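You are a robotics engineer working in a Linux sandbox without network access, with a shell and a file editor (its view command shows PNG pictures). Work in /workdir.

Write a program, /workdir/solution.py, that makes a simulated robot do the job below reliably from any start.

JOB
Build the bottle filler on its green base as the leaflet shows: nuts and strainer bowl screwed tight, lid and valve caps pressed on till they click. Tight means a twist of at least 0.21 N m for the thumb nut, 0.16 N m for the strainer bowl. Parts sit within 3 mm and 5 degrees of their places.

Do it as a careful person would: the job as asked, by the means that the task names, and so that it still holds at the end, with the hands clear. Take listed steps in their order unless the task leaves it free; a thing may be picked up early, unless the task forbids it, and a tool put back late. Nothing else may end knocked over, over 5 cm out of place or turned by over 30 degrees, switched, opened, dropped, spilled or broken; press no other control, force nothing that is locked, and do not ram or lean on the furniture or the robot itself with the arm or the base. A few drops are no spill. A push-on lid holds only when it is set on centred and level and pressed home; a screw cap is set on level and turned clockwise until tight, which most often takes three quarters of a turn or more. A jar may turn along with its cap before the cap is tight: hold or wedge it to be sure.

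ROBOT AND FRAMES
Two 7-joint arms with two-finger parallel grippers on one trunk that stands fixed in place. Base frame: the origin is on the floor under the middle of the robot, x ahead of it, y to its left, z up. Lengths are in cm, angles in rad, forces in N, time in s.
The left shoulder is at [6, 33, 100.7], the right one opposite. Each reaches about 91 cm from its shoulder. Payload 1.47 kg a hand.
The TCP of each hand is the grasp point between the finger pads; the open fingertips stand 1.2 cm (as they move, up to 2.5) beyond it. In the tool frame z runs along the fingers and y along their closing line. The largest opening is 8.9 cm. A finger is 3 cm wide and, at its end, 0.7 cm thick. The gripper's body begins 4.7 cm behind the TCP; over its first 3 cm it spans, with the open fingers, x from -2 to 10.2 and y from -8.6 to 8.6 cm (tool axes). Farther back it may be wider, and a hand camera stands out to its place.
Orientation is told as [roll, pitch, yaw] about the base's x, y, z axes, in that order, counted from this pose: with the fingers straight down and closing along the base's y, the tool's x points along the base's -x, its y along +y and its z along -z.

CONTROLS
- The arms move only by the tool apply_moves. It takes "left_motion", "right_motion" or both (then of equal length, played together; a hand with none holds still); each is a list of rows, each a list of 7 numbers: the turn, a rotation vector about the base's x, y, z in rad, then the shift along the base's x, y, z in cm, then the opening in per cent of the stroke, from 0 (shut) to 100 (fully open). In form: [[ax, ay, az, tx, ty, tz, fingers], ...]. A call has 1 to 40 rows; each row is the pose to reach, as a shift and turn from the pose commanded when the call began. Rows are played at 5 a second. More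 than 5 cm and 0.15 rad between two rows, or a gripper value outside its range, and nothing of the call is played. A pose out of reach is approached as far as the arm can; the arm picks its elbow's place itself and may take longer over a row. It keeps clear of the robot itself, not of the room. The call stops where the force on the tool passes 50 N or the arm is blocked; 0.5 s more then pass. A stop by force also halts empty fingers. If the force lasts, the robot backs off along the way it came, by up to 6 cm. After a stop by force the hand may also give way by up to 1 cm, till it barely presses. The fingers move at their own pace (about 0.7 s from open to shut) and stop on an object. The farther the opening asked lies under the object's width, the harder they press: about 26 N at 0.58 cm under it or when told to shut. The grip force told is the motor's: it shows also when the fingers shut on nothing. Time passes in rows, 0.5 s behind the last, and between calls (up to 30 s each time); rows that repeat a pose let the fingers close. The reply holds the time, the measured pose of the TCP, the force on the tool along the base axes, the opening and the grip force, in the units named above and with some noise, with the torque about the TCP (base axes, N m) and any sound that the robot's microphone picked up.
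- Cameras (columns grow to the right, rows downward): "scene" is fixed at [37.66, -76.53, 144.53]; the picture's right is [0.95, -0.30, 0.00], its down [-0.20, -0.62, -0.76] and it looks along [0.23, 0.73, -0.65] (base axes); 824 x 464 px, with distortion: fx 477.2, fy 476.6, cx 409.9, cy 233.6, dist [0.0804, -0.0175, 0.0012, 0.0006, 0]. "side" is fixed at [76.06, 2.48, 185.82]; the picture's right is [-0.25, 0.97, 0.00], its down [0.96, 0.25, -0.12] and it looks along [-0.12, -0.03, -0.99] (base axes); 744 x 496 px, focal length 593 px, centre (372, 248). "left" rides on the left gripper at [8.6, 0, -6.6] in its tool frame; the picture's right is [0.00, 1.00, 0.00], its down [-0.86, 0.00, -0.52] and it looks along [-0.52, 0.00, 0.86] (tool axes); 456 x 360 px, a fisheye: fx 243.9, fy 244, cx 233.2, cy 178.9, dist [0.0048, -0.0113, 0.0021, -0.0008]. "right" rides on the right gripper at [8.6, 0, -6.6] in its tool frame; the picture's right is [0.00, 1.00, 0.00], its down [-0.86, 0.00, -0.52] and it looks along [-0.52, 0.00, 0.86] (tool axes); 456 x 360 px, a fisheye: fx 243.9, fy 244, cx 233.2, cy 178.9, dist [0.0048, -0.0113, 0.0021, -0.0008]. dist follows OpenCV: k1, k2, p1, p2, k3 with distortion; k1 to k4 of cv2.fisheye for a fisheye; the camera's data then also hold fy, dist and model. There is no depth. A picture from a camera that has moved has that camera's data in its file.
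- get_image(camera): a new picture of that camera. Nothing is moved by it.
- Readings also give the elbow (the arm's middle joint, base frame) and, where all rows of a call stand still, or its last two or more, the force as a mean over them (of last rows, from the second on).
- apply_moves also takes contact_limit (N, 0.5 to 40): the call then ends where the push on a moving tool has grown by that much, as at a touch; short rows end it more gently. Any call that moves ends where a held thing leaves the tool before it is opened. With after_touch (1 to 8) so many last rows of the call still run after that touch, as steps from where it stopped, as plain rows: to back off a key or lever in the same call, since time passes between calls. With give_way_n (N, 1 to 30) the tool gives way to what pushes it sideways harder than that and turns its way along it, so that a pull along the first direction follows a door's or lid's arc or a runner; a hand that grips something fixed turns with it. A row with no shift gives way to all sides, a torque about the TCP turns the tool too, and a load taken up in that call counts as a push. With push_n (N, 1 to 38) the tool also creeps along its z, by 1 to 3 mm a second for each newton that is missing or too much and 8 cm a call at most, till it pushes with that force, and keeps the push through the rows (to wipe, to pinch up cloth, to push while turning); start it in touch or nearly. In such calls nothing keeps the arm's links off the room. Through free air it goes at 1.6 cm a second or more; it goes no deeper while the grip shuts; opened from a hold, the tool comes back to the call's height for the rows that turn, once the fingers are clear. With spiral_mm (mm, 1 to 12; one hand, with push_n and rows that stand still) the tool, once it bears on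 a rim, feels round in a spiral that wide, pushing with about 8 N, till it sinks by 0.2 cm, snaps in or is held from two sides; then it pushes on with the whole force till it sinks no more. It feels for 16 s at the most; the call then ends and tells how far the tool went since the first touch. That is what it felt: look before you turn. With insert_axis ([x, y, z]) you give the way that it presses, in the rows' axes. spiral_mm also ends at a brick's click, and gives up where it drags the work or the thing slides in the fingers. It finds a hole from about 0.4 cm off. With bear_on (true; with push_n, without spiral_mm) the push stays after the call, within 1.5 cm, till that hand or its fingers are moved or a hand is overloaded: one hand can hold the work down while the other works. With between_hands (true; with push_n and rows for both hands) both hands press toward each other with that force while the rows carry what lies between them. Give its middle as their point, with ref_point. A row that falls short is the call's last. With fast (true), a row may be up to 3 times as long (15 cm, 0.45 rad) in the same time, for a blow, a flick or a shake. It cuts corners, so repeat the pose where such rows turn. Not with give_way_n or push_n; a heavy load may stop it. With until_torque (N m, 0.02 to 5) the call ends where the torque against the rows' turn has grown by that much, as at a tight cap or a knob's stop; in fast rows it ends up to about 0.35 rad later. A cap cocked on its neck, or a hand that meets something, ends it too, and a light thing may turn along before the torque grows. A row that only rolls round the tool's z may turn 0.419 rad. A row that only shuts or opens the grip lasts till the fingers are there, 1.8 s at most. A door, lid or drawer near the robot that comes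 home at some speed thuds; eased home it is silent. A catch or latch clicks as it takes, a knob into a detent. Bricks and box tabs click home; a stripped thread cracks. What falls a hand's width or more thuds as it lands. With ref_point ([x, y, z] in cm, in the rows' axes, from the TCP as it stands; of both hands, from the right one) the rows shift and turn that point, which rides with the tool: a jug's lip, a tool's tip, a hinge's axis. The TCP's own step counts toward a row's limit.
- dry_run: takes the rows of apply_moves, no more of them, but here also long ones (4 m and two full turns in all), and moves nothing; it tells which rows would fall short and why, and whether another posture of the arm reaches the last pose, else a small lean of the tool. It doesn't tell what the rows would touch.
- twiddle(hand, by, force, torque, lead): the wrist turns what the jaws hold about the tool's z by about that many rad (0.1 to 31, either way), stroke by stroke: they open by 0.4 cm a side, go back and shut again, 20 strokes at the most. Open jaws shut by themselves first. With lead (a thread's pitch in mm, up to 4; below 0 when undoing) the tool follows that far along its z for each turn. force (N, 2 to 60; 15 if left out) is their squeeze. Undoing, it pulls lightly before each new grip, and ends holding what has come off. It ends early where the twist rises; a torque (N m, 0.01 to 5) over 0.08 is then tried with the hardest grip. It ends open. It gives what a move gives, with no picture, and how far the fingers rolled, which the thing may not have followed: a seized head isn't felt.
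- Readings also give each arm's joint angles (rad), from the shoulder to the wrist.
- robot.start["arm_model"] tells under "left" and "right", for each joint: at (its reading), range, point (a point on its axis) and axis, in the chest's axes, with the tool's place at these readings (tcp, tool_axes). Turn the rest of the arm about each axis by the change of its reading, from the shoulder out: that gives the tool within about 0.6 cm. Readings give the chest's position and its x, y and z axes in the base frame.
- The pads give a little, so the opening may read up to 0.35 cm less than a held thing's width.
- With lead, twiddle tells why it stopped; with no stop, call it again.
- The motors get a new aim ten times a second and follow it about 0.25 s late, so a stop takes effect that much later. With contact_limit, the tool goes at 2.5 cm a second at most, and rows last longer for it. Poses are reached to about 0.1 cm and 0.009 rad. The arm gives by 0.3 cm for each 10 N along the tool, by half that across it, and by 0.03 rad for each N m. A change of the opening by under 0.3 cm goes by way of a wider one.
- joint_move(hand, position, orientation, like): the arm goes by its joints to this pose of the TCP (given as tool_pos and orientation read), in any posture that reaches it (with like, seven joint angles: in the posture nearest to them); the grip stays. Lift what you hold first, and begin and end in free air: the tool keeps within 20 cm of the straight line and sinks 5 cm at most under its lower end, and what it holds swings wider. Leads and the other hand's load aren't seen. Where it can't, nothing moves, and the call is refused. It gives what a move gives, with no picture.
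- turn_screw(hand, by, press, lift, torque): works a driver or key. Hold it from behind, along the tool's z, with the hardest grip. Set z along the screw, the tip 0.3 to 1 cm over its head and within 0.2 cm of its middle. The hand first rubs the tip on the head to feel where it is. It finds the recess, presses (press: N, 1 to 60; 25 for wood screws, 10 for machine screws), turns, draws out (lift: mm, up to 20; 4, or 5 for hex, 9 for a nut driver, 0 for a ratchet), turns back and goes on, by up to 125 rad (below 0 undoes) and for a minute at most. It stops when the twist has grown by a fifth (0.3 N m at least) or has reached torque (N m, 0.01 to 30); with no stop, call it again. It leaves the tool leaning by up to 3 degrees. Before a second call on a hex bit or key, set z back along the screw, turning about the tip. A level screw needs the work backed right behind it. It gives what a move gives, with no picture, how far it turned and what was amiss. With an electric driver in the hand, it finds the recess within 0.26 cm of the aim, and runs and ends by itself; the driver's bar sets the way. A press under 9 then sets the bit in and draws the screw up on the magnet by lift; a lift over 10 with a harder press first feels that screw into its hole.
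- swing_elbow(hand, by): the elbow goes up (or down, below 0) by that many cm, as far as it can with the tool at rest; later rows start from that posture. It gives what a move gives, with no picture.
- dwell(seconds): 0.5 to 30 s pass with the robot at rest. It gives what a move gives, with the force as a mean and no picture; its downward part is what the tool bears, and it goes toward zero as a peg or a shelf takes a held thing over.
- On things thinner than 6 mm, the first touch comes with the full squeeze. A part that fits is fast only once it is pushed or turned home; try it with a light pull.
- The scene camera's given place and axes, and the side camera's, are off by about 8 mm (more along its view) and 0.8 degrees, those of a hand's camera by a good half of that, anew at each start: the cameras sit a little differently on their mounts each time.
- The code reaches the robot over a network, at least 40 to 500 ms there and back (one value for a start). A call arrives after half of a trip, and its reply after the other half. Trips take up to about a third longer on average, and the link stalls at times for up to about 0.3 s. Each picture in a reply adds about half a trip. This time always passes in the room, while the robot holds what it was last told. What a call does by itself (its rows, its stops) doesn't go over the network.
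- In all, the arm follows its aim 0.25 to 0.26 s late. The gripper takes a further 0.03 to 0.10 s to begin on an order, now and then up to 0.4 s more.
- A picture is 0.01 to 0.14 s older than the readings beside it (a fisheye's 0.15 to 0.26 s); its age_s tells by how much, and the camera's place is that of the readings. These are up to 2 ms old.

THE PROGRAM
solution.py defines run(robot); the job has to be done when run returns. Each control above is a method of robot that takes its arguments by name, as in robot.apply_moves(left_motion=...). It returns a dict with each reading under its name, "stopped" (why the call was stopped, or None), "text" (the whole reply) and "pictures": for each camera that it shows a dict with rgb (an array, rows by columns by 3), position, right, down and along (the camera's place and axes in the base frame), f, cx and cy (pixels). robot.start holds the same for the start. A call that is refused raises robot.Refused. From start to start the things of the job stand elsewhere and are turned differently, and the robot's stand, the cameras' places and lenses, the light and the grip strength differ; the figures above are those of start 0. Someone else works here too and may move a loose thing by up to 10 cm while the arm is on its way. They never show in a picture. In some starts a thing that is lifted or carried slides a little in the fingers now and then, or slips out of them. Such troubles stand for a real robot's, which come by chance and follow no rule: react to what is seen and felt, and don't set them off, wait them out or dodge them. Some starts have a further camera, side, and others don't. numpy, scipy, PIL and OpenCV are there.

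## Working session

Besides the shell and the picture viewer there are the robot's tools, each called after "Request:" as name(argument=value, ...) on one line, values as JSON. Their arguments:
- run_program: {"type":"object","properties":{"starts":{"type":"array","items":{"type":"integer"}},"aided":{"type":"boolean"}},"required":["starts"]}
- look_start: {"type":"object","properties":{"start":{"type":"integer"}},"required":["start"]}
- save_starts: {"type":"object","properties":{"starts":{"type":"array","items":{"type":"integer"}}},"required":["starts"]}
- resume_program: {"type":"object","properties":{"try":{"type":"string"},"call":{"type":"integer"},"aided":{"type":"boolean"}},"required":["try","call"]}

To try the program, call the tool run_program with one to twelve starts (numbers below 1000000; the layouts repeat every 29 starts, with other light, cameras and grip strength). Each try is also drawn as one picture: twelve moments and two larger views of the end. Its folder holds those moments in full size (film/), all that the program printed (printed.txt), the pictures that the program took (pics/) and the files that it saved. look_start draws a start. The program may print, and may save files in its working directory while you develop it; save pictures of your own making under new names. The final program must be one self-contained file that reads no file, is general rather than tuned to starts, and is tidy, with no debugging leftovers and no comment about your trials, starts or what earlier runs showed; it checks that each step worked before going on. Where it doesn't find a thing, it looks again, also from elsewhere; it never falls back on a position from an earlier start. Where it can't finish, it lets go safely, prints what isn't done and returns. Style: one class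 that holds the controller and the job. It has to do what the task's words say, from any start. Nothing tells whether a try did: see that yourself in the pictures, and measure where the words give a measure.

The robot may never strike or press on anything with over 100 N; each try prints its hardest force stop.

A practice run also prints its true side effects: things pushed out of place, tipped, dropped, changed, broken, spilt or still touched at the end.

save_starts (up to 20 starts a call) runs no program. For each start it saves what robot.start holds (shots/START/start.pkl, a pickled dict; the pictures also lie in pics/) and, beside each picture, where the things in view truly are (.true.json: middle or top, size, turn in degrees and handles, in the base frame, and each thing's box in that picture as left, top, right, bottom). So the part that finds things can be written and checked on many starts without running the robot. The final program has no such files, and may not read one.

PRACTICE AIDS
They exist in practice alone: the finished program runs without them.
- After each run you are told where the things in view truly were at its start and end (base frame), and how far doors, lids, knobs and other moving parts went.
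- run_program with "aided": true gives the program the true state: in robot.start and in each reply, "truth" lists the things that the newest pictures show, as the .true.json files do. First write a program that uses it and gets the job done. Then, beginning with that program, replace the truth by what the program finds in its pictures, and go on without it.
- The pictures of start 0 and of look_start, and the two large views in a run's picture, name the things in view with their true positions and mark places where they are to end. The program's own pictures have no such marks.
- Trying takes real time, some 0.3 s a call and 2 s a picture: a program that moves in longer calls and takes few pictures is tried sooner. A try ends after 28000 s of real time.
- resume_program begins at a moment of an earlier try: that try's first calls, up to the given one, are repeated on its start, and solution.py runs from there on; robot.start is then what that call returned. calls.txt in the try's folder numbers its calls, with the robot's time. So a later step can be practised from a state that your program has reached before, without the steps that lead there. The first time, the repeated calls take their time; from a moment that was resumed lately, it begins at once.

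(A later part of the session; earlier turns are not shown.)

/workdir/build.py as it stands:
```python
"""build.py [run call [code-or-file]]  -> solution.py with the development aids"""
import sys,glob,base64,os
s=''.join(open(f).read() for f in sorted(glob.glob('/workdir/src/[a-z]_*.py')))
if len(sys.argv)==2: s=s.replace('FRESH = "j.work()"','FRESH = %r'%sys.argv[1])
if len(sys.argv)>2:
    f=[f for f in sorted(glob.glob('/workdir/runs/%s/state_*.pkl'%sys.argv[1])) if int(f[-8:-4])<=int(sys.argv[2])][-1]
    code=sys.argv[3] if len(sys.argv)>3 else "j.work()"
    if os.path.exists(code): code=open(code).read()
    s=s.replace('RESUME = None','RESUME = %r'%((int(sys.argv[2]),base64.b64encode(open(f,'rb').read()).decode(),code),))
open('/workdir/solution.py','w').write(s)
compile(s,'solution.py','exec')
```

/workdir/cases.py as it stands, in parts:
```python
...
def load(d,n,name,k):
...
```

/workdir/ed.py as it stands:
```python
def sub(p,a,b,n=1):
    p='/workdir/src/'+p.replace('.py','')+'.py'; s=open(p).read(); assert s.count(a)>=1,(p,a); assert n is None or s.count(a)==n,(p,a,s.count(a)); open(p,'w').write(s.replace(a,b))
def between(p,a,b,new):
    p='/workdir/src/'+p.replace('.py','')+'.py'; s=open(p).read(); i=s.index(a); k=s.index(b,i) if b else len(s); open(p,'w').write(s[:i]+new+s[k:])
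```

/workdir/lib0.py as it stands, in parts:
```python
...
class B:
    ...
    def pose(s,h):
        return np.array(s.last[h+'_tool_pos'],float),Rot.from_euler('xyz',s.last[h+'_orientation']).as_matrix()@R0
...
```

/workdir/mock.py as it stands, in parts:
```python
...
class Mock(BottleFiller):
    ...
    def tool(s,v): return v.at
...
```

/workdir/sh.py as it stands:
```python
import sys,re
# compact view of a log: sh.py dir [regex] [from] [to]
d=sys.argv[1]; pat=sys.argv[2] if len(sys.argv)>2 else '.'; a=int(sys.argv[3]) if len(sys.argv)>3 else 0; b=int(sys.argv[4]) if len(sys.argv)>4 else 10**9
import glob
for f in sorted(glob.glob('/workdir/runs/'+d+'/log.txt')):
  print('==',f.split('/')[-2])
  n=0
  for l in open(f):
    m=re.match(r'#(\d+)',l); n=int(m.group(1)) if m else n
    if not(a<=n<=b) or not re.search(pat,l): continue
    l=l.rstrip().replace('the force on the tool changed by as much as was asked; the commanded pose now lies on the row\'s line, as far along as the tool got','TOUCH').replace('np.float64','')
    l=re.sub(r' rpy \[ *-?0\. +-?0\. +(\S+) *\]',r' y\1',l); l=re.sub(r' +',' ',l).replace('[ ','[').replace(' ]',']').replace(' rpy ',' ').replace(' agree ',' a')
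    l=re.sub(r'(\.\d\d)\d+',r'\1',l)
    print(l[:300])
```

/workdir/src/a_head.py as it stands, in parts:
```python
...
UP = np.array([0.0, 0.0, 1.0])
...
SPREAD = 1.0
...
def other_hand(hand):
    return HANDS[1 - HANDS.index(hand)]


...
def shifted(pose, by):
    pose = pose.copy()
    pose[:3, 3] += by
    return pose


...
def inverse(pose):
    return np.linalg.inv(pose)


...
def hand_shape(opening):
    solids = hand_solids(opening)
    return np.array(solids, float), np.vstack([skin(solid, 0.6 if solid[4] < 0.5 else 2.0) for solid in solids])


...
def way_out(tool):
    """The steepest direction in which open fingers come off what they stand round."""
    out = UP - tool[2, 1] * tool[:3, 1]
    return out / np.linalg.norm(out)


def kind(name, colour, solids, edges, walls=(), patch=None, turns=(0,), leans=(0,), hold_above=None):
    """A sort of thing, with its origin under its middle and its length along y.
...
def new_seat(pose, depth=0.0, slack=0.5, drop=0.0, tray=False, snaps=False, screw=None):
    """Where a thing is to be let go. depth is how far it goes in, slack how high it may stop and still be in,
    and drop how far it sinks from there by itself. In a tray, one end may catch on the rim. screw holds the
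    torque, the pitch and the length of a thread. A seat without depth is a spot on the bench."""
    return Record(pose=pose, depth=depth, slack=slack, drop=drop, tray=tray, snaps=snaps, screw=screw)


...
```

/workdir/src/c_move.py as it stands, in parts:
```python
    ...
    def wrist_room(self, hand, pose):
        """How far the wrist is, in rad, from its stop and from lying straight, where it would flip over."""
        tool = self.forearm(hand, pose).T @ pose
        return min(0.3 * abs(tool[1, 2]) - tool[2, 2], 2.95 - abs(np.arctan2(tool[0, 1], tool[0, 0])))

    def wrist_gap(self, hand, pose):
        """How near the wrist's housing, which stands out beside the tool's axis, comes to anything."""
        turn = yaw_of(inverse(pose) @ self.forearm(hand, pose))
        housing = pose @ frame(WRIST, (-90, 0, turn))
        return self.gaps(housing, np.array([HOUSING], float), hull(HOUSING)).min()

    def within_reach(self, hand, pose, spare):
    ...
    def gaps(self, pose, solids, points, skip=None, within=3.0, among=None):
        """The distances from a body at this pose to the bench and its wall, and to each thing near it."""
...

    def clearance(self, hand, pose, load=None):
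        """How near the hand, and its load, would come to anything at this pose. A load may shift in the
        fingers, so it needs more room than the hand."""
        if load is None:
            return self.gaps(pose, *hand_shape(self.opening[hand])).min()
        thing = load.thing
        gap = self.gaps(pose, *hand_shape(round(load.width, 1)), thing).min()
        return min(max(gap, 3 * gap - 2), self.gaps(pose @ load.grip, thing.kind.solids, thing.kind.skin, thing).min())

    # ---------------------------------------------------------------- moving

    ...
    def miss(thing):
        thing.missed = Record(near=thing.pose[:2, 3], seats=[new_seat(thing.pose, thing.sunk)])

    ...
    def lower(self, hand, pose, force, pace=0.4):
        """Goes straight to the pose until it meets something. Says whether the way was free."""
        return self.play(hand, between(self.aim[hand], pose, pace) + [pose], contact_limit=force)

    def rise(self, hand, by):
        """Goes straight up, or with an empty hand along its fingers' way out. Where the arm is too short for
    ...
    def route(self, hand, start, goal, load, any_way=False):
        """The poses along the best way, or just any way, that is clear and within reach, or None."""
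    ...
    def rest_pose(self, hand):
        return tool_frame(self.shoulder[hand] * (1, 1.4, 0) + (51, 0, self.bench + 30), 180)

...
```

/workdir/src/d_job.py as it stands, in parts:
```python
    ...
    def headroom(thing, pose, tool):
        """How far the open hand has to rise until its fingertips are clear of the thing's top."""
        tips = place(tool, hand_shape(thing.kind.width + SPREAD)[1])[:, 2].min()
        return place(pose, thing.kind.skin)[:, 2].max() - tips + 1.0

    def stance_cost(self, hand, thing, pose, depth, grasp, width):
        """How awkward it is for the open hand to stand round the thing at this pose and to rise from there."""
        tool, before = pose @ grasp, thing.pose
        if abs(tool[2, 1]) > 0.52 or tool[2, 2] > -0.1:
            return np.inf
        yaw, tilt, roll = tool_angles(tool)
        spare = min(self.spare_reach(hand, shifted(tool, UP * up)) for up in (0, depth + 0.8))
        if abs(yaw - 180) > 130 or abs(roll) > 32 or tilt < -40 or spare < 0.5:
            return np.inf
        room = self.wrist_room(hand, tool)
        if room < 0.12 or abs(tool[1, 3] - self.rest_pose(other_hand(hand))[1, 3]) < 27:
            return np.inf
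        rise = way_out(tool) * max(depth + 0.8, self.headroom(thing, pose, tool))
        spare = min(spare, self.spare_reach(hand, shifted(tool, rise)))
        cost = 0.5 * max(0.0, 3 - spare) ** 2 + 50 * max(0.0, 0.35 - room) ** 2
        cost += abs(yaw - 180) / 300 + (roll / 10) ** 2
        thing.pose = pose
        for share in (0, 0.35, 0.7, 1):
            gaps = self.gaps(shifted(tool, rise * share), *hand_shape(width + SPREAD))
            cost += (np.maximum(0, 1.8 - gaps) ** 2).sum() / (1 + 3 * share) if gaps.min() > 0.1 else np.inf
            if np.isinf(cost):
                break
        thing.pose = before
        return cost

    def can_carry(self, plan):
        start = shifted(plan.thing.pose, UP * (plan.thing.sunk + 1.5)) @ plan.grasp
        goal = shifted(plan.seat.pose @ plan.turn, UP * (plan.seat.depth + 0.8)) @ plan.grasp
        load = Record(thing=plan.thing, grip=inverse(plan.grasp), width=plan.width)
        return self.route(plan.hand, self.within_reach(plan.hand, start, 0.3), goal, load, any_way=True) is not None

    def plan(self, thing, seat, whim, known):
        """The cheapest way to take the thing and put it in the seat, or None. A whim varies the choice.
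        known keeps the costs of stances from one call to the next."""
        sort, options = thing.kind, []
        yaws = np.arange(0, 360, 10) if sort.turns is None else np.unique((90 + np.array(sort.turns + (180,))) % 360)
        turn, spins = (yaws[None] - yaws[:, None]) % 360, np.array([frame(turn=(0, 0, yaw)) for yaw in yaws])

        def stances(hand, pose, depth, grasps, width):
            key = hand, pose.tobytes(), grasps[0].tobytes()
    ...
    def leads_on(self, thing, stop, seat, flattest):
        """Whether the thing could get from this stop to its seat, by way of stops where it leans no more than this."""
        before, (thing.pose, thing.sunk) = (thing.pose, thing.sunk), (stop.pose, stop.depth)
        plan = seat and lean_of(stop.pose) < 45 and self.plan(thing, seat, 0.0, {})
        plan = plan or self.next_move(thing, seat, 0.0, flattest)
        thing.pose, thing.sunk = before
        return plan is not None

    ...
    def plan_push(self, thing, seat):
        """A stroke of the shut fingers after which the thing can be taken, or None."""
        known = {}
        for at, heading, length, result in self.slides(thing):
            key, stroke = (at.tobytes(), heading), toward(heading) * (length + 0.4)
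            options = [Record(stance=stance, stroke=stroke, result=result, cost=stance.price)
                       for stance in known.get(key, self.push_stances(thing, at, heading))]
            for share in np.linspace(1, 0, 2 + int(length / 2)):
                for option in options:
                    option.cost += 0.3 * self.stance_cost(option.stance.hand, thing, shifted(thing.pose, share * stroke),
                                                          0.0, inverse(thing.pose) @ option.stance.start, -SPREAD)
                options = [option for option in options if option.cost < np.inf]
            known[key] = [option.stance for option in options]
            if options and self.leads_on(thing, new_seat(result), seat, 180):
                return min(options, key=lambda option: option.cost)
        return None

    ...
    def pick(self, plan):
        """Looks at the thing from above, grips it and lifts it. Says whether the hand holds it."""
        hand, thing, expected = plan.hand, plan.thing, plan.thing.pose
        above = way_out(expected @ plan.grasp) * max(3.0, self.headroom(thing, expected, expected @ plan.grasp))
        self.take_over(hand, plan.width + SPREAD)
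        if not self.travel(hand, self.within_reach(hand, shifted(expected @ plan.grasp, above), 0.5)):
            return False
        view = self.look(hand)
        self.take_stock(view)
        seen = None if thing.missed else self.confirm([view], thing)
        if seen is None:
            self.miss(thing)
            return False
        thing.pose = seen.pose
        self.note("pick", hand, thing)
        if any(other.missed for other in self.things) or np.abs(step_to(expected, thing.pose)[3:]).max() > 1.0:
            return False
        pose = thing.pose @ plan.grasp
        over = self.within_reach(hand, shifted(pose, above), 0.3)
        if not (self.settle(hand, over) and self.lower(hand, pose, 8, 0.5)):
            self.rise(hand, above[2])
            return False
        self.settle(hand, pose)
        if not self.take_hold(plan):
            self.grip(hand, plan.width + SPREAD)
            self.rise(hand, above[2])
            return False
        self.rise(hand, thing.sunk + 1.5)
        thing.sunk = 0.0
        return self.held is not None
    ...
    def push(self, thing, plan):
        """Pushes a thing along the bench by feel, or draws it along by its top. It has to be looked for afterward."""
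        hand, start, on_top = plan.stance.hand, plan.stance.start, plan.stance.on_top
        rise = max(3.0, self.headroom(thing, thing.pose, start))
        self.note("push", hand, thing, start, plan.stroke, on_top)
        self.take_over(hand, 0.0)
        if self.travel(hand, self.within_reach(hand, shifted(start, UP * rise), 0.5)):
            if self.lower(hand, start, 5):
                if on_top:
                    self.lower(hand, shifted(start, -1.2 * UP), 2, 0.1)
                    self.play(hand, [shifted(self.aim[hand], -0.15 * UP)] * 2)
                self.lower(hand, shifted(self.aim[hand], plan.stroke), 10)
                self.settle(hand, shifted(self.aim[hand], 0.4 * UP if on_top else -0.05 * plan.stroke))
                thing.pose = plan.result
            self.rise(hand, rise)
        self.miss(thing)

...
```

```bash
cd /workdir; export OMP_NUM_THREADS=1 OPENBLAS_NUM_THREADS=1; python3 - <<'E'
from ed import *
between('c_move','    def clearance','    # ---------------------------------------------------------------- moving','''    def clearance(self, hand, pose, load=None):
        """How near the hand, its wrist and its load would come to anything at this pose. A load may shift
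        in the fingers, so it needs more room than the hand."""
        thing, opening = (load.thing, round(load.width, 1)) if load else (None, self.opening[hand])
        gap = min(self.gaps(pose, *hand_shape(opening), thing).min(), self.wrist_gap(hand, pose))
        if load is None:
            return gap
        return min(max(gap, 3 * gap - 2), self.gaps(pose @ load.grip, thing.kind.solids, thing.kind.skin, thing).min())

''')
sub('d_job',"        if room < 0.12 or abs(tool[1, 3] - self.rest_pose(other_hand(hand))[1, 3]) < 27:\n","        if room < 0.12 or abs(tool[1, 3] - self.rest_pose(other_hand(hand))[1, 3]) < 27 or self.wrist_gap(hand, tool) < 1:\n")
sub('d_job',"        room = self.wrist_room(hand, tool)\n        if room < 0.12 or abs(tool[1, 3] - self.rest_pose(other_hand(hand))[1, 3]) < 27 or","        room, apart = self.wrist_room(hand, tool), abs(tool[1, 3] - self.rest_pose(other_hand(hand))[1, 3])\n        if room < 0.12 or apart < 27 or")
E
python3 build.py; time python3 mock.py 034_start67 2>&1 | tail -3 | cut -c1-160;  time timeout 500 python3 mc2.py 89,132,119,91,262,156,10,62 | cut -c1-260
```

```text
 642 right valve cap [ 65. -27.] take [220.  10.] put [240.  10.] cost 9.3 -> [69. -2. 92.] cpu 3.1 len 56 high 36 gap 2.7 (65 -27 11 t10 y220) (60 -3 11 t10 y2
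 673 right valve cap [ 65. -33.] take [190.  10.] put [260.  10.] cost 9.1 -> [69. -8. 92.] cpu 2.8 len 56 high 35 gap 2.9 (65 -33 11 t10 y190) (63 -33 11 t10 y

FAIL 89 valve cap step 19 from [67. -3. 22.] to [79. -1. 75.] lean 180 head 113 gap 9.0 cpu 219 23 PUSH r [263.  60.] [-1. -5.] TOP rot 0 | r cap w3.0 (180>180) [263  35   0]>[140  35   0] | NOROUTE | r cap w3.0 (180>180) [263  35   0]>[100  35   0]
OK 62 column step 8 from [ 69. -12.   5.] to [78.6 -8.8 75.3] lean 90 head -74 gap 1.2 cpu 22 3 PUSH r [196.  30.] [5. 1.] TOP rot -27 | r umn w2.5 (90>0) [258  60   0]>[270 -30   0] | r umn w2.5 (0>0) [180   0   0]>[270   0   0]
OK 132 spout step 15 from [67.  3. 19.] to [79.9  1.1 75. ] lean 82 head 107 gap 9.0 cpu 8 3 l out w2.6 (82>82) [120  50  16]>[90 52  0] | r out w2.6 (82>0) [270 -17   0]>[129  64   0] | r out w2.6 (0>0) [249  25   0]>[260  25   0]
OK 91 spout step 15 from [69.  3. 19.] to [70.1  9.3 76.1] lean 82 head 21 gap 0.0 cpu 29 4 PUSH r [156.  75.] [-5. -2.] TOP rot 0 | l out w0.8 (82>82) [201  42   0]>[90 42  0] | r out w2.6 (82>0) [270  52   0]>[280 -30   0] | r out w2.6 (0>0) [250  25   0]>[2
OK 262 spout step 17 from [70. -8. 17.] to [ 72.8 -13.7  76.1] lean 82 head -115 gap 0.0 cpu 13 4 PUSH r [245.  60.] [-1. -3.] TOP rot 0 | r out w2.6 (82>82) [ 65 -24   0]>[270 -25   0] | r out w2.6 (82>0) [270 -11   0]>[240  70   0] | r out w2.6 (0>0) [210  1
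OK 10 spout step 17 from [69. -8. 19.] to [ 73.3 -18.1  75.1] lean 82 head 10 gap 1.0 cpu 10 4 PUSH r [250.  30.] [3. 1.] TOP rot 0 | r out w2.6 (82>82) [190   9 -10]>[270   8   0] | r out w2.6 (82>0) [270 -11   0]>[240  70   0] | r out w2.6 (0>0) [260  10   0
OK 119 thumb nut step 11 from [ 70. -13.  21.] to [79.8  0.5 74.8] lean 180 head 165 gap 9.0 cpu 13 4 PUSH r [255.  45.] [ 1. -3.] TOP rot 0 | r nut w3.0 (180>90) [255  64   0]>[ 90 -26   0] | l nut w3.0 (90>0) [90 60  0]>[270 -30   0] | r nut w3.0 (0>0) [220 
OK 156 valve cap step 18 from [ 60. -38.   3.] to [ 69.5 -33.8  75.1] lean 0 head 0 gap 0.0 cpu 5 2 PUSH r [120.  60.] [-3. -1.] TOP rot 0 | r cap w3.0 (0>0) [235  45   0]>[270  45   0]
ok 7 of 8 moves [0 0 1 2 4 0 0 0 0 0 0 0 0 0 0 0 0 0 0 0 0 0 0 1] cpu [ 12.89  85.99 219.15]
real	0m41.515s
user	0m40.879s
sys	0m0.437s

real	3m43.976s
user	5m36.751s
sys	0m0.376s
```

```bash
cd /workdir; export OMP_NUM_THREADS=1 OPENBLAS_NUM_THREADS=1; python3 - <<'E'
from ed import *
between('d_job','    def can_carry','    def plan(self','''    def lift_off(self, thing, tool):
        """The shift that takes the open hand from this pose to where it waits over the thing."""
        return way_out(tool) * max(3.0, self.headroom(thing, thing.pose, tool))

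    def can_get_to(self, hand, thing, tool, opening):
        goal = self.within_reach(hand, shifted(tool, self.lift_off(thing, tool)), 0.5)
        return self.route(hand, self.rest_pose(hand), goal, Record(thing=None, width=opening), any_way=True) is not None

    def can_carry(self, plan):
        hand, thing = plan.hand, plan.thing
        start = self.within_reach(hand, shifted(thing.pose, UP * (thing.sunk + 1.5)) @ plan.grasp, 0.3)
        goal = shifted(plan.seat.pose @ plan.turn, UP * (plan.seat.depth + 0.8)) @ plan.grasp
        load = Record(thing=thing, grip=inverse(plan.grasp), width=plan.width)
        return (self.can_get_to(hand, thing, thing.pose @ plan.grasp, plan.width + SPREAD)
                and self.route(hand, start, goal, load, any_way=True) is not None)

''')
sub('c_move',"        if load is None:\n            return gap\n","        if thing is None:\n            return gap\n")
sub('d_job',"        above = way_out(expected @ plan.grasp) * max(3.0, self.headroom(thing, expected, expected @ plan.grasp))\n","        above = self.lift_off(thing, expected @ plan.grasp)\n")
sub('d_job','''            if options and self.leads_on(thing, new_seat(result), seat, 180):
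                return min(options, key=lambda option: option.cost)
''','''            best = next((option for option in sorted(options, key=lambda option: option.cost)
                         if self.can_get_to(option.stance.hand, thing, option.stance.start, 0.0)), None)
            if best and self.leads_on(thing, new_seat(result), seat, 180):
                return best
''')
sub('d_job',"        rise = max(3.0, self.headroom(thing, thing.pose, start))\n","        above = self.lift_off(thing, start)\n")
sub('d_job',"self.within_reach(hand, shifted(start, UP * rise), 0.5)):\n            if self.lower(hand, start, 5)","self.within_reach(hand, shifted(start, above), 0.5)):\n            if self.lower(hand, start, 5)")
sub('d_job',"            self.rise(hand, rise)\n        self.miss(thing)","            self.rise(hand, above[2])\n        self.miss(thing)")
E
python3 build.py; cat dev.py | head -20; timeout 200 python3 mc2.py 119,156 | cut -c1-200; python3 build.py "j.havoc(0.55)"; (nohup python3 mc2.py 300 300 > /tmp/mc300.txt 2>&1 &) ; sleep 5
```

```text
import glob,time,sys,json,pickle
import geo
exec(''.join(open(f).read() for f in sorted(glob.glob('/workdir/src/[a-z]_*.py'))))
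np.set_printoptions(suppress=True,precision=2,linewidth=200)
def mk(s=0):
    return BottleFiller(Record(start=geo.start(s),Refused=RuntimeError))
MOUNT0=np.array([[0,-.8556,-.5177,8.6],[1,0,0,0],[0,-.5177,.8556,-6.6],[0,0,0,1.]]); MOUNT0[:3,:3]=Rotation.from_matrix(MOUNT0[:3,:3]).as_matrix()
def F(j,f,opening=8.9):
    """a view from a picture file alone"""
    pic=geo.load(f); return j.make_view('left' if 'left' in f else 'right',pic,j.camera_pose(pic)@inverse(MOUNT0),opening)
def stream(f):
    out={}
    with open(f,'rb') as f:
        while True:
            try: n,t=pickle.load(f); out[n]=t
            except EOFError: return out
def overlay(j,v,things,s=2,crop=None,gain=1.4,label=''):
    im=cv2.resize(np.clip(v.lens['rgb'][:,:,::-1]*float(gain),0,255).astype(np.uint8),None,fx=s,fy=s,interpolation=cv2.INTER_CUBIC)
    for t in things:
        e=j.visible_edges(v,t,t.pose)
OK 119 thumb nut step 11 from [ 70. -13.  21.] to [79.8  0.5 74.8] lean 180 head 165 gap 9.0 cpu 33 4 PUSH r [255.  45.] [ 1. -3.] TOP rot 0 | r nut w3.0 (180>90) [255  64   0]>[ 90 -26   0] | l nut w
OK 156 valve cap step 18 from [ 60. -38.   3.] to [ 69.5 -33.8  75.1] lean 0 head 0 gap 0.0 cpu 5 2 PUSH r [120.  60.] [-3. -1.] TOP rot 0 | r cap w3.0 (0>0) [235  50   0]>[260  50   0]
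ok 2 of 2 moves [0 0 1 0 1] cpu [18.72 29.85 32.64]
```

Request:
run_program(starts=[105,106,107,108,109,110], aided=true)

```text
start 105: the program ran to its end; ended at 418 s after 203 calls; force stops 0; side effects: none; picture: runs/040_start105/film.png
truly, at the start (base frame, cm): drip pan middle [57.8, 33.9, 74.9], turned -100.0 degrees; bottle nest middle [66.7, 30.3, 75.4], turned -96.0 degrees; sample bottle middle [70.9, 42.5, 78.1], turned -75.0 degrees; sample bottle middle [79.8, 30.0, 78.1], turned -97.0 degrees; sample bottle middle [74.2, 22.0, 78.1], turned -105.0 degrees; filler column middle [73.0, -22.5, 83.1], turned -90.0 degrees; filler column middle [73.0, -27.7, 83.1], turned -90.0 degrees; manifold middle [58.7, 4.8, 75.9], turned -83.0 degrees; filling spout middle [73.0, -32.7, 79.3], turned -90.0 degrees; filling spout middle [73.0, -37.5, 79.3], turned -90.0 degrees; filling spout middle [73.0, -42.3, 79.3], turned -90.0 degrees; strainer middle [56.8, -30.2, 75.9], turned -81.0 degrees; thumb nut middle [80.1, 10.7, 74.8], turned -104.0 degrees; thumb nut middle [81.1, 4.4, 74.8], turned -88.0 degrees; valve cap middle [63.4, -23.1, 75.0], turned -76.0 degrees; valve cap middle [65.4, -31.5, 75.0], turned -115.0 degrees
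truly, at the end (base frame, cm): drip pan middle [69.6, -2.5, 75.9], turned -90.0 degrees; bottle nest middle [62.5, 12.3, 75.9], turned -85.0 degrees; sample bottle middle [70.9, 42.5, 78.1], turned -75.0 degrees; sample bottle middle [79.8, 30.0, 78.1], turned -97.0 degrees; sample bottle middle [74.2, 22.0, 78.1], turned -105.0 degrees; filler column middle [73.0, -22.5, 83.1], turned -90.0 degrees; filler column middle [73.0, -27.7, 83.1], turned -90.0 degrees; manifold middle [58.7, 4.8, 75.9], turned -83.0 degrees; filling spout middle [73.0, -32.7, 79.3], turned -90.0 degrees; filling spout middle [73.0, -37.5, 79.3], turned -90.0 degrees; filling spout middle [73.0, -42.3, 79.3], turned -90.0 degrees; strainer middle [56.8, -30.2, 75.9], turned -81.0 degrees; thumb nut middle [80.1, 10.7, 74.8], turned -104.0 degrees; thumb nut middle [81.1, 4.4, 74.8], turned -88.0 degrees; valve cap middle [63.4, -23.1, 75.0], turned -76.0 degrees; valve cap middle [65.4, -31.5, 75.0], turned -115.0 degrees
The fall 84 drip pan [59. 38. 82.] [58. 40. 75.] lean 0
Trace 203 bottle nest RuntimeError('short search [array([66.,  8., 83.])]')
Trace 203 bottle , line 1908, in add
    self.install(sort, new_seat(self.toward_plan(self.built_at(holder, y).pose @ frame((0, offset, z)), y),
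                                                 ~~~~~~~~~~~~~^^^^^^^^^^^
  File "solution.py", line 1900, in built_at
    return min(self.all_of(sort, built=True), key=lambda thing: np.linalg.norm(thing.pose[:2, 3] - at[:2]))
ValueError: min() iterable argument is empty

cpu 88.831467994 sim 417.8 calls 203

start 106: the program ran to its end; ended at 3555 s after 1752 calls; force stops 0; side effects: none; picture: runs/040_start106/film.png
truly, at the start (base frame, cm): drip pan middle [56.1, 35.9, 74.9], turned -95.0 degrees; bottle nest middle [65.7, 31.7, 75.4], turned -87.0 degrees; sample bottle middle [79.7, 30.0, 78.1], turned -70.0 degrees; sample bottle middle [72.6, 30.7, 78.1], turned -97.0 degrees; sample bottle middle [73.3, 25.4, 78.1], turned -82.0 degrees; filler column middle [73.0, -22.5, 83.1], turned -90.0 degrees; filler column middle [73.0, -27.7, 83.1], turned -90.0 degrees; manifold middle [55.8, 4.3, 75.9], turned -89.0 degrees; filling spout middle [73.0, -32.7, 79.3], turned -90.0 degrees; filling spout middle [73.0, -37.5, 79.3], turned -90.0 degrees; filling spout middle [73.0, -42.3, 79.3], turned -90.0 degrees; strainer middle [56.7, -29.9, 75.9], turned -87.0 degrees; thumb nut middle [77.0, 18.2, 74.8], turned -80.0 degrees; thumb nut middle [80.9, 10.5, 74.8], turned -84.0 degrees; valve cap middle [66.1, -22.0, 75.0], turned -115.0 degrees; valve cap middle [63.4, -28.8, 75.0], turned -87.0 degrees
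truly, at the end (base frame, cm): drip pan middle [69.6, -2.5, 75.9], turned -90.0 degrees; bottle nest middle [69.5, -2.4, 76.8], turned 90.0 degrees; sample bottle middle [69.5, -7.9, 79.9], turned -100.0 degrees; sample bottle middle [69.5, 3.1, 79.9], turned -153.0 degrees; sample bottle middle [69.5, -2.4, 79.9], turned -43.0 degrees; filler column middle [69.5, -12.5, 83.5], turned 88.0 degrees; filler column middle [69.5, 14.5, 83.5], turned -92.0 degrees; manifold middle [69.6, 1.1, 89.9], turned -90.0 degrees; filling spout middle [69.6, 3.0, 88.9], turned -23.0 degrees; filling spout middle [69.5, -2.5, 88.9], turned -100.0 degrees; filling spout middle [69.6, -8.0, 88.9], turned -139.0 degrees; strainer middle [69.5, 8.8, 94.4], turned -107.0 degrees; thumb nut middle [69.5, -12.5, 91.4], turned 168.0 degrees; thumb nut middle [69.5, 14.5, 91.4], turned 166.0 degrees; valve cap middle [69.5, -2.5, 93.0], turned 145.0 degrees; valve cap middle [69.6, 3.0, 93.0], turned -58.0 degrees
The fall 110 bottle nest [62. 11. 83.] [60. 20. 75.] lean 0
The fall 224 bottle [63. 12. 83.] [62. 14. 76.] lean 90
The fall 329 bottle [69.  3. 85.] [62. -3. 76.] lean 90
The fall 547 column [70. 15. 89.] [67. 23. 75.] lean 90
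The fall 757 column [ 70. -13.  89.] [ 82. -17.  76.] lean 94
The fall 907 thumb nut [70. 33. 94.] [54. 33. 75.] lean 180
The fall 1029 thumb nut [61. -4. 80.] [61.  3. 75.] lean 0
The fall 1194 lid [69.  9. 99.] [69.  8. 98.] lean 22
The fall 1410 spout [ 60. -42.  88.] [ 63. -42.  75.] lean 82
The fall 1588 valve cap [63. -2. 95.] [ 57. -18.  75.] lean 180
The fall 1714 valve cap [69. -8. 95.] [60. -9. 75.] lean 0
cpu 346.132298273 sim 3554.4 calls 1752

start 107: the program ran to its end; ended at 2865 s after 1453 calls; force stops 0; side effects: none; picture: runs/040_start107/film.png
truly, at the start (base frame, cm): drip pan middle [58.3, 31.0, 74.9], turned -91.0 degrees; bottle nest middle [66.8, 29.8, 75.4], turned -81.0 degrees; sample bottle middle [77.9, 36.6, 78.1], turned -110.0 degrees; sample bottle middle [74.2, 29.7, 78.1], turned -83.0 degrees; sample bottle middle [77.0, 22.6, 78.1], turned -112.0 degrees; filler column middle [73.0, -22.5, 83.1], turned -90.0 degrees; filler column middle [73.0, -27.7, 83.1], turned -90.0 degrees; manifold middle [59.3, 5.0, 75.9], turned -83.0 degrees; filling spout middle [73.0, -32.7, 79.3], turned -90.0 degrees; filling spout middle [73.0, -37.5, 79.3], turned -90.0 degrees; filling spout middle [73.0, -42.3, 79.3], turned -90.0 degrees; strainer middle [55.7, -31.3, 75.9], turned -102.0 degrees; thumb nut middle [85.3, 1.8, 74.8], turned -80.0 degrees; thumb nut middle [79.3, 1.2, 74.8], turned -65.0 degrees; valve cap middle [65.2, -25.6, 75.0], turned -86.0 degrees; valve cap middle [64.2, -30.7, 75.0], turned -79.0 degrees
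truly, at the end (base frame, cm): drip pan middle [69.5, -2.5, 75.9], turned -91.0 degrees; bottle nest middle [69.6, -2.6, 76.8], turned -91.0 degrees; sample bottle middle [69.5, -2.5, 79.9], turned -151.0 degrees; sample bottle middle [69.4, -8.1, 79.9], turned 140.0 degrees; sample bottle middle [69.7, 2.9, 79.9], turned -120.0 degrees; filler column middle [69.5, -12.5, 83.5], turned 88.0 degrees; filler column middle [69.5, 14.5, 83.5], turned 178.0 degrees; manifold middle [69.6, 1.0, 89.9], turned -90.0 degrees; filling spout middle [69.5, 3.1, 88.9], turned 23.0 degrees; filling spout middle [69.5, -2.4, 88.9], turned -15.0 degrees; filling spout middle [69.5, -8.0, 88.9], turned -82.0 degrees; strainer middle [69.5, 8.9, 94.4], turned -121.0 degrees; thumb nut middle [69.5, 14.5, 91.4], turned -173.0 degrees; thumb nut middle [69.5, -12.5, 91.4], turned -105.0 degrees; valve cap middle [69.5, -2.4, 93.0], turned -109.0 degrees; valve cap middle [69.5, -8.0, 93.0], turned -40.0 degrees
The fall 152 bottle [64. 19. 85.] [61. 22. 76.] lean 90
The fall 285 bottle [69.  3. 86.] [68. 10. 79.] lean 0
The fall 359 thumb nut [66. 25. 76.] [56. 30. 75.] lean 180
The fall 486 thumb nut [74. 20. 82.] [76. 13. 75.] lean 0
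The fall 566 column [ 70. -12.  91.] [ 76. -10.  75.] lean 90
The fall 700 thumb nut [70. 20. 96.] [70. 24. 75.] lean 0
The fall 772 thumb nut [ 62. -13.  80.] [61. -4. 75.] lean 0
The fall 906 lid [57. -8. 81.] [ 57. -15.  76.] lean 0
The fall 965 spout [67.  3. 98.] [63.  3. 78.] lean 0
The fall 1019 spout [65. -2. 98.] [57. -6. 75.] lean 82
The fall 1127 spout [ 68. -42.  88.] [ 73. -42.  79.] lean 0
The fall 1186 valve cap [60.  3. 83.] [60.  3. 75.] lean 0
The fall 1275 valve cap [ 60. -25.  78.] [ 65. -26.  75.] lean 0
The fall 1344 valve cap [63. -8. 85.] [ 60. -26.  75.] lean 180
cpu 260.386432283 sim 2865.0 calls 1453

start 108: the program ran to its end; ended at 2655 s after 1355 calls; force stops 0; side effects: none; picture: runs/040_start108/film.png
truly, at the start (base frame, cm): drip pan middle [56.2, 31.0, 74.9], turned -93.0 degrees; bottle nest middle [66.0, 34.4, 75.4], turned -82.0 degrees; sample bottle middle [79.1, 40.6, 78.1], turned -73.0 degrees; sample bottle middle [73.7, 34.2, 78.1], turned -107.0 degrees; sample bottle middle [76.3, 22.4, 78.1], turned -95.0 degrees; filler column middle [73.0, -22.5, 83.1], turned -90.0 degrees; filler column middle [73.0, -27.7, 83.1], turned -90.0 degrees; manifold middle [58.8, 5.2, 75.9], turned -85.0 degrees; filling spout middle [73.0, -32.7, 79.3], turned -90.0 degrees; filling spout middle [73.0, -37.5, 79.3], turned -90.0 degrees; filling spout middle [73.0, -42.3, 79.3], turned -90.0 degrees; strainer middle [59.7, -31.2, 75.9], turned -101.0 degrees; thumb nut middle [80.1, 14.5, 74.8], turned -80.0 degrees; thumb nut middle [78.2, -0.1, 74.8], turned -119.0 degrees; valve cap middle [63.9, -18.0, 75.0], turned -123.0 degrees; valve cap middle [63.6, -23.5, 75.0], turned -82.0 degrees
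truly, at the end (base frame, cm): drip pan middle [69.5, -2.4, 75.9], turned -90.0 degrees; bottle nest middle [69.6, -2.5, 76.8], turned -90.0 degrees; sample bottle middle [69.6, 3.0, 79.9], turned 166.0 degrees; sample bottle middle [69.6, -8.1, 79.9], turned 74.0 degrees; sample bottle middle [69.6, -2.5, 79.9], turned -168.0 degrees; filler column middle [69.5, -12.5, 83.5], turned -92.0 degrees; filler column middle [69.5, 14.5, 83.5], turned 179.0 degrees; manifold middle [69.5, 1.0, 89.9], turned -90.0 degrees; filling spout middle [69.5, 3.0, 88.9], turned 161.0 degrees; filling spout middle [69.5, -2.6, 88.9], turned -100.0 degrees; filling spout middle [69.5, -8.1, 88.9], turned -52.0 degrees; strainer middle [52.3, 13.9, 76.2], turned -130.0 degrees; thumb nut middle [69.5, -12.5, 91.4], turned 134.0 degrees; thumb nut middle [69.5, 14.5, 91.4], turned -135.0 degrees; valve cap middle [69.5, -8.1, 93.0], turned -132.0 degrees; valve cap middle [69.5, 3.0, 93.0], turned -72.0 degrees
The fall 152 bottle [65. 19. 85.] [72. 26. 76.] lean 90
The fall 235 bottle [64. 24. 85.] [64. 24. 78.] lean 0
The fall 297 bottle [69.  3. 83.] [69. 10. 78.] lean 66
The fall 405 thumb nut [62. 33. 82.] [63. 33. 75.] lean 180
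The fall 590 thumb nut [69. 15. 94.] [69. 15. 92.] lean 0
The fall 678 thumb nut [61. 16. 82.] [69. 32. 75.] lean 180
Trace 901 strainer RuntimeError('short search [array([61.,  9., 81.])]')
The fall 938 lid [ 64.   9. 101.] [59.  9. 76.] lean 0
The fall 996 spout [ 61. -18.  88.] [ 61. -19.  75.] lean 82
The fall 1130 spout [ 60. -31.  88.] [ 60. -34.  75.] lean 82
The fall 1248 valve cap [ 58. -32.  86.] [ 69. -46.  75.] lean 180
cpu 229.583502808 sim 2654.9 calls 1355

start 109: the program ran to its end; ended at 3873 s after 1656 calls; force stops 0; side effects: bf knob0 on the floor; picture: runs/040_start109/film.png
truly, at the start (base frame, cm): drip pan middle [58.5, 31.7, 74.9], turned -76.0 degrees; bottle nest middle [67.6, 35.5, 75.4], turned -90.0 degrees; sample bottle middle [74.3, 37.1, 78.1], turned -105.0 degrees; sample bottle middle [75.3, 30.7, 78.1], turned -64.0 degrees; sample bottle middle [72.0, 21.4, 78.1], turned -90.0 degrees; filler column middle [73.0, -22.5, 83.1], turned -90.0 degrees; filler column middle [73.0, -27.7, 83.1], turned -90.0 degrees; manifold middle [58.5, 2.9, 75.9], turned -89.0 degrees; filling spout middle [73.0, -32.7, 79.3], turned -90.0 degrees; filling spout middle [73.0, -37.5, 79.3], turned -90.0 degrees; filling spout middle [73.0, -42.3, 79.3], turned -90.0 degrees; strainer middle [59.3, -31.1, 75.9], turned -58.0 degrees; thumb nut middle [77.8, 17.7, 74.8], turned -95.0 degrees; thumb nut middle [77.8, 9.1, 74.8], turned -85.0 degrees; valve cap middle [65.3, -24.3, 75.0], turned -74.0 degrees; valve cap middle [65.9, -31.5, 75.0], turned -103.0 degrees
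truly, at the end (base frame, cm): drip pan middle [69.6, -2.4, 75.9], turned -90.0 degrees; bottle nest middle [69.6, -2.4, 76.8], turned 90.0 degrees; sample bottle middle [69.6, -2.3, 79.9], turned 61.0 degrees; sample bottle middle [69.6, 3.1, 79.9], turned -104.0 degrees; sample bottle middle [69.6, -8.0, 79.9], turned -119.0 degrees; filler column middle [69.5, -12.5, 83.5], turned 89.0 degrees; filler column middle [69.5, 14.5, 83.5], turned 179.0 degrees; manifold middle [69.6, 1.0, 89.9], turned -90.0 degrees; filling spout middle [69.6, 3.0, 88.9], turned -101.0 degrees; filling spout middle [69.6, -2.5, 88.9], turned 122.0 degrees; filling spout middle [69.7, -8.0, 88.9], turned -58.0 degrees; strainer middle [69.5, 8.8, 94.4], turned -75.0 degrees; thumb nut middle [69.5, -12.5, 91.4], turned 93.0 degrees; thumb nut middle [69.5, 14.5, 91.4], turned 84.0 degrees; valve cap middle [-20.3, -86.5, 1.0], turned 106.0 degrees; valve cap middle [69.7, -8.0, 93.0], turned 38.0 degrees
The fall 83 drip pan [69. -2. 77.] [69.  0. 76.] lean 0
The fall 172 bottle nest [63. 10. 89.] [61. 13. 79.] lean 8
The fall 263 bottle [63. 12. 86.] [63. 11. 75.] lean 90
The fall 484 column [ 69. -13.  91.] [ 75. -22.  80.] lean 90
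The fall 589 manifold [70.  1. 95.] [70.  1. 90.] lean 0
The fall 682 thumb nut [69. 32. 94.] [80. 31. 75.] lean 180
The fall 808 thumb nut [ 61. -13.  88.] [ 63. -11.  75.] lean 0
The fall 974 strainer bowl [59. -2. 93.] [56. -2. 77.] lean 90
The fall 1096 lid [59. -2. 83.] [60. -9. 76.] lean 0
The fall 1177 spout [62. -3. 88.] [62. -4. 75.] lean 82
The fall 1308 valve cap [59.  3. 97.] [58. 24. 75.] lean 90
Trace 1520 valve cap RuntimeError('short search [array([63., -2., 97.])]')
The fall 1562 valve cap [63. -8. 86.] [ 62. -13.  76.] lean 61
cpu 412.799183615 sim 3872.2 calls 1656

start 110: the program ran to its end; ended at 1653 s after 843 calls; force stops 0; side effects: none; picture: runs/040_start110/film.png
truly, at the start (base frame, cm): drip pan middle [56.4, 35.4, 74.9], turned -92.0 degrees; bottle nest middle [65.0, 34.5, 75.4], turned -84.0 degrees; sample bottle middle [72.3, 41.2, 78.1], turned -63.0 degrees; sample bottle middle [73.9, 30.6, 78.1], turned -84.0 degrees; sample bottle middle [76.7, 23.2, 78.1], turned -96.0 degrees; filler column middle [73.0, -22.5, 83.1], turned -90.0 degrees; filler column middle [73.0, -27.7, 83.1], turned -90.0 degrees; manifold middle [60.5, 2.2, 75.9], turned -88.0 degrees; filling spout middle [73.0, -32.7, 79.3], turned -90.0 degrees; filling spout middle [73.0, -37.5, 79.3], turned -90.0 degrees; filling spout middle [73.0, -42.3, 79.3], turned -90.0 degrees; strainer middle [59.0, -33.6, 75.9], turned -93.0 degrees; thumb nut middle [82.7, 10.1, 74.8], turned -88.0 degrees; thumb nut middle [80.6, -5.8, 74.8], turned -113.0 degrees; valve cap middle [67.0, -25.7, 75.0], turned -98.0 degrees; valve cap middle [60.9, -27.0, 75.0], turned -78.0 degrees
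truly, at the end (base frame, cm): drip pan middle [69.5, -2.4, 75.9], turned -90.0 degrees; bottle nest middle [69.5, -2.5, 76.8], turned -90.0 degrees; sample bottle middle [69.6, -8.0, 79.9], turned -58.0 degrees; sample bottle middle [69.5, 3.0, 79.9], turned -46.0 degrees; sample bottle middle [69.6, -2.5, 79.9], turned 7.0 degrees; filler column middle [69.5, -12.5, 83.5], turned -89.0 degrees; filler column middle [69.5, 14.6, 83.5], turned -180.0 degrees; manifold middle [57.4, 0.9, 75.8], turned -96.0 degrees; filling spout middle [73.0, -32.7, 79.3], turned -90.0 degrees; filling spout middle [73.0, -37.5, 79.3], turned -90.0 degrees; filling spout middle [73.0, -42.3, 79.3], turned -90.0 degrees; strainer middle [59.0, -33.6, 75.9], turned -93.0 degrees; thumb nut middle [82.6, 60.5, 75.6], turned -57.0 degrees; thumb nut middle [69.5, -12.5, 91.4], turned 141.0 degrees; valve cap middle [67.0, -25.7, 75.0], turned -98.0 degrees; valve cap middle [60.9, -27.0, 75.0], turned -78.0 degrees
The fall 130 bottle [70. 41. 85.] [72. 42. 78.] lean 0
The fall 249 bottle [67.  8. 85.] [64. 23. 75.] lean 90
The fall 357 bottle [66. 16. 85.] [50. 44. 75.] lean 93
The fall 490 thumb nut [70. 27. 82.] [76. 24. 75.] lean 180
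The fall 597 manifold [69.  1. 95.] [59. -2. 76.] lean 85
Trace 627 manifold RuntimeError("can't get hold of the manifold")
Trace 712 thumb nut RuntimeError('short search [array([69., 14., 94.])]')
The fall 740 thumb nut [66. 32. 76.] [66. 32. 75.] lean 180
Trace 843 strainer bowl , line 1908, in add
    self.install(sort, new_seat(self.toward_plan(self.built_at(holder, y).pose @ frame((0, offset, z)), y),
                                                 ~~~~~~~~~~~~~^^^^^^^^^^^
  File "solution.py", line 1900, in built_at
    return min(self.all_of(sort, built=True), key=lambda thing: np.linalg.norm(thing.pose[:2, 3] - at[:2]))
ValueError: min() iterable argument is empty

cpu 322.932111601 sim 1652.5 calls 843
```

```bash
cd /workdir; cat /tmp/mc300.txt | cut -c1-170; pgrep -f mc2.py; python3 sh.py '040_start105' 'CASE|anyhow|confirm|DROPPED' 110 210 | cut -c1-230;  python3 sh.py '040_start108' 'CASE|anyhow|confirm|DROPPED' 790 905 | cut -c1-230; cat cases.py; cat /tmp/v1.py; grep -c push runs/040*/log.txt
```

```text
4963
4965
4966
== 040_start105
#117 214s confirm bottle nest [66.75 30.32 74.02] y-5.7 {T[-0.05 -0.02 -0.02] y-6 t0} [[66.66 30.25 74.02] y-5.9 a0.85 n 184] 1.00
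#125 228s DROPPED bottle nest [66.31 8.44 81.5] [0.1 -0.1 0.2] 0.50 [66.53 8.53 81.48] y0.2
#149 273s CASE bottle nest [66.31 8.44 74.02] [0.1 -0.1 0.2] {T[-3.8 3.86 0.48] y5 t169} 4
#149 273s confirm bottle nest [69.53 -2.47 75.42] y0.2 [[69.1 -2.27 75.42] y0.3 a0.45 n 703] 0.00
#149 273s anyhow bottle nest 9 [[62.56 12.26 74.74] [1. 6.4 -174.9] a0.49 n 873] 0.53
#168 327s CASE bottle nest [66.31 8.44 74.02] [0.1 -0.1 0.2] {T[-3.8 3.86 0.48] y5 t169} 4
#168 327s confirm bottle nest [69.53 -2.47 75.42] y0.2 [[68.46 -2.47 75.42] y0. a0.45 n 880] 0.03
#168 327s anyhow bottle nest 9 [[62.75 12.27 74.65] [-0.9 -11.1 4.9] a0.49 n 839] 0.78
#186 373s CASE bottle nest [66.31 8.44 74.02] [0.1 -0.1 0.2] {T[-3.8 3.86 0.48] y5 t169} 4
#186 373s confirm bottle nest [69.53 -2.47 75.42] y0.2 [[70.2 -1.23 75.42] y0.2 a0.48 n 600] 0.02
#186 373s anyhow bottle nest 9 [[62.74 12.3 74.56] [-0.4 -10. 4.8] a0.52 n 772] 0.90
#203 418s confirm column [72.96 -27.63 74.62] y0.1 {T[0.04 -0.07 -0.02] y0 t0} [[73.07 -27.69 74.62] y1.5 a0.96 n 47] 0.08
#203 418s confirm column [72.95 -22.43 74.62] y0.1 {T[0.05 -0.07 -0.02] y0 t0} [[73.31 -22.65 74.62] y0.5 a0.89 n 38] 0.00
#203 418s CASE bottle nest [66.31 8.44 74.02] [0.1 -0.1 0.2] {T[-3.8 3.86 0.48] y5 t169} 4
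#203 418s confirm bottle nest [69.53 -2.47 75.42] y0.2 [[68.44 -3.32 75.42] y-0.3 a0.49 n 880] 0.06
#203 418s anyhow bottle nest 14 [[62.97 12.4 74.52] [-0.3 -15.6 4.4] a0.55 n 560] 1.28
== 040_start108
#820 1704s confirm strainer [59.78 -31.14 74.03] y0. {T[-0.08 -0.06 -0.03] y-11 t0} [[59.77 -31.12 74.03] y0. a0.84 n 210] 1.00
#828 1718s DROPPED strainer [61.37 8.82 78.96] [0.1 -0.1 0.4] 0.51 [59.55 8.86 79.06] [-0. 0.1 0.1]
#852 1761s CASE strainer [61.37 8.82 74.03] [0.1 -0.1 0.4] {T[-9.07 5.08 0.27] y-40 t90} 4
#852 1761s confirm strainer [69.46 8.76 92.53] y-0. [[68.41 8.74 92.53] y-0. a0.40 n 106] 0.00
#852 1761s anyhow strainer 4 [[50.83 15.12 76.26] [101.2 80.1 61.8] a0.77 n 931] 3.59
#872 1802s CASE strainer [50.83 15.12 76.26] [101.2 80.1 61.8] {T[-0. -0.02 0.] y-40 t90} 4
#872 1802s confirm strainer [69.46 8.76 92.53] y-0. [[69.46 8.76 92.53] y-0. a0.00 n 0] 0.00
#872 1802s anyhow strainer 2 [[69.46 8.76 95.18] y0. a0.00 n 0] -0.00
#891 1841s CASE strainer [50.83 15.12 76.26] [101.2 80.1 61.8] {T[-0. -0.02 0.] y-40 t90} 4
#891 1841s confirm strainer [69.46 8.76 92.53] y-0. [[69.46 8.76 92.53] y-0. a0.00 n 0] 0.00
#891 1841s anyhow strainer 2 [[69.46 8.76 95.18] y0. a0.00 n 0] -0.00
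#901 1864s CASE strainer [50.83 15.12 76.26] [101.2 80.1 61.8] {T[-0. -0.02 0.] y-40 t90} 1
#901 1864s confirm strainer [69.46 8.76 92.53] y-0. [[69.27 10.28 92.53] y-0. a0.73 n 33] 0.00
#901 1864s anyhow strainer 6 [[50.88 15.34 76.49] [179.2 84.5 134.5] a0.83 n 245] 2.45
#904 1871s confirm lid [56.88 -39.48 74.03] y0. [[56.88 -39.42 74.03] y0. a0.85 n 167] 1.00
"""cases.py RUNGLOB [regex]: the finder on the saved searches"""
from dev import *
import re
from multiprocessing import Pool
def listing(globs,pat='.'):
    out=[]
    for g in globs.split(','):
      for d in sorted(glob.glob('/workdir/runs/'+g)):
        for l in open(d+'/log.txt'):
            m=re.match(r'#(\d+) \S+ CASE ([a-z ]+) \[.* (\d)$',l)
            if m and re.search(pat,d[-11:]+' '+m.group(1)+' '+m.group(2)): out.append((d,int(m.group(1)),m.group(2),int(m.group(3))))
    return out
def desc(sort,p):
    z=p[:3,2]; return '%s head %.0f lean %.0f'%(place(p,(0,0,sort.height/2)).round(1),np.degrees(np.arctan2(z[1],z[0])),lean_of(p))
def load(d,n,name,k):
    j=state(d,n); j.held=None; sort=KINDS[name]
    V=[v for v in sorted(stream(d+'/views.pkl')) if v<=n][-k:]
    c=[t for t in j.all_of(sort) if t.missed]
    if not c:
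        c=[t for t in j.all_of(sort) if not t.built and hasattr(t,'dropped')][-1:] or [new_thing(sort,np.eye(4))]
        if all(c[0] is not t for t in j.things): j.things.append(c[0])
        c[0].missed=Record(near=None,seats=[new_seat(c[0].pose,c[0].sunk)])
    thing=c[0]
    try: T=stream(d+'/truth.pkl')
    except Exception: T={}
    tr=[t for v in V for t in T.get(v,[]) if NAMES.get(t['name'],t['name'])==name]
    tr={tuple(x['centre']):x.get('tilt',0) for x in tr if all(np.linalg.norm(place(t.pose,(0,0,sort.height/2))-x['centre'])>0.8 for t in j.all_of(sort) if not t.missed)}
    return j,thing,[P(j,d,v) for v in V],tr
def one(c):
    try: j,thing,views,tr=load(*c)
    except Exception as e: return '%s %d ERR %r'%(c[0][-11:],c[1],e)
    j.note=lambda *a:None; t0=time.process_time(); sort=thing.kind; j.results=[]
    at=np.mean([place(j.eye(v),(0,-4,27)) for v in views],0); f=j.best_find(views,thing,at); pose=f.pose if f else None; seat=bool(f and not hasattr(f,"weight"))
    e=min([(np.linalg.norm(place(pose,(0,0,sort.height/2))-k),abs(lean_of(pose)-v)) for k,v in tr.items()],default=None) if pose is not None else None
    verdict='ok' if e and e[0]<.5 and e[1]<8 else 'none' if pose is None and not tr else 'MISS' if pose is None else 'WRONG' if tr else 'UNK'
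    r=j.results[0] if j.results else None
    return '%-5s %s %d %s %s %s | %s %.0fs'%(verdict+('!' if f and f.sure else ''),c[0][-11:],c[1],c[2],'seat' if seat else r and 'W%.1f w%.2f a%.2f n%d s%.2f'%(r.weight,r.worth,r.agree,r.count,r.score),desc(sort,pose)+' sunk %.1f'%f.sunk if pose is not None else r and desc(sort,r.pose),tr if verdict!='ok' and len(tr)<3 else '',time.process_time()-t0)
if __name__=='__main__':
    C=listing(*sys.argv[1:])
    with Pool(2) as p:
        for l in p.imap(one,C): print(l,flush=True)
import sys; sys.path.insert(0,'/workdir')
from cases import *
ims=[]
for c in listing(*sys.argv[1:]):
    j,thing,views,tr=load(*c)
    for v in views:
        im=overlay(j,v,[],s=1,label=str(c[1])); im2=im.copy(); im[cv2.morphologyEx(v.colours[thing.kind.colour].astype(np.uint8),cv2.MORPH_GRADIENT,np.ones((2,2)))>0]=(0,255,0); ims.append(im)
sheet(ims,cols=4)
runs/040_start105/log.txt:0
runs/040_start106/log.txt:0
runs/040_start107/log.txt:0
runs/040_start108/log.txt:1
runs/040_start109/log.txt:0
runs/040_start110/log.txt:0
```

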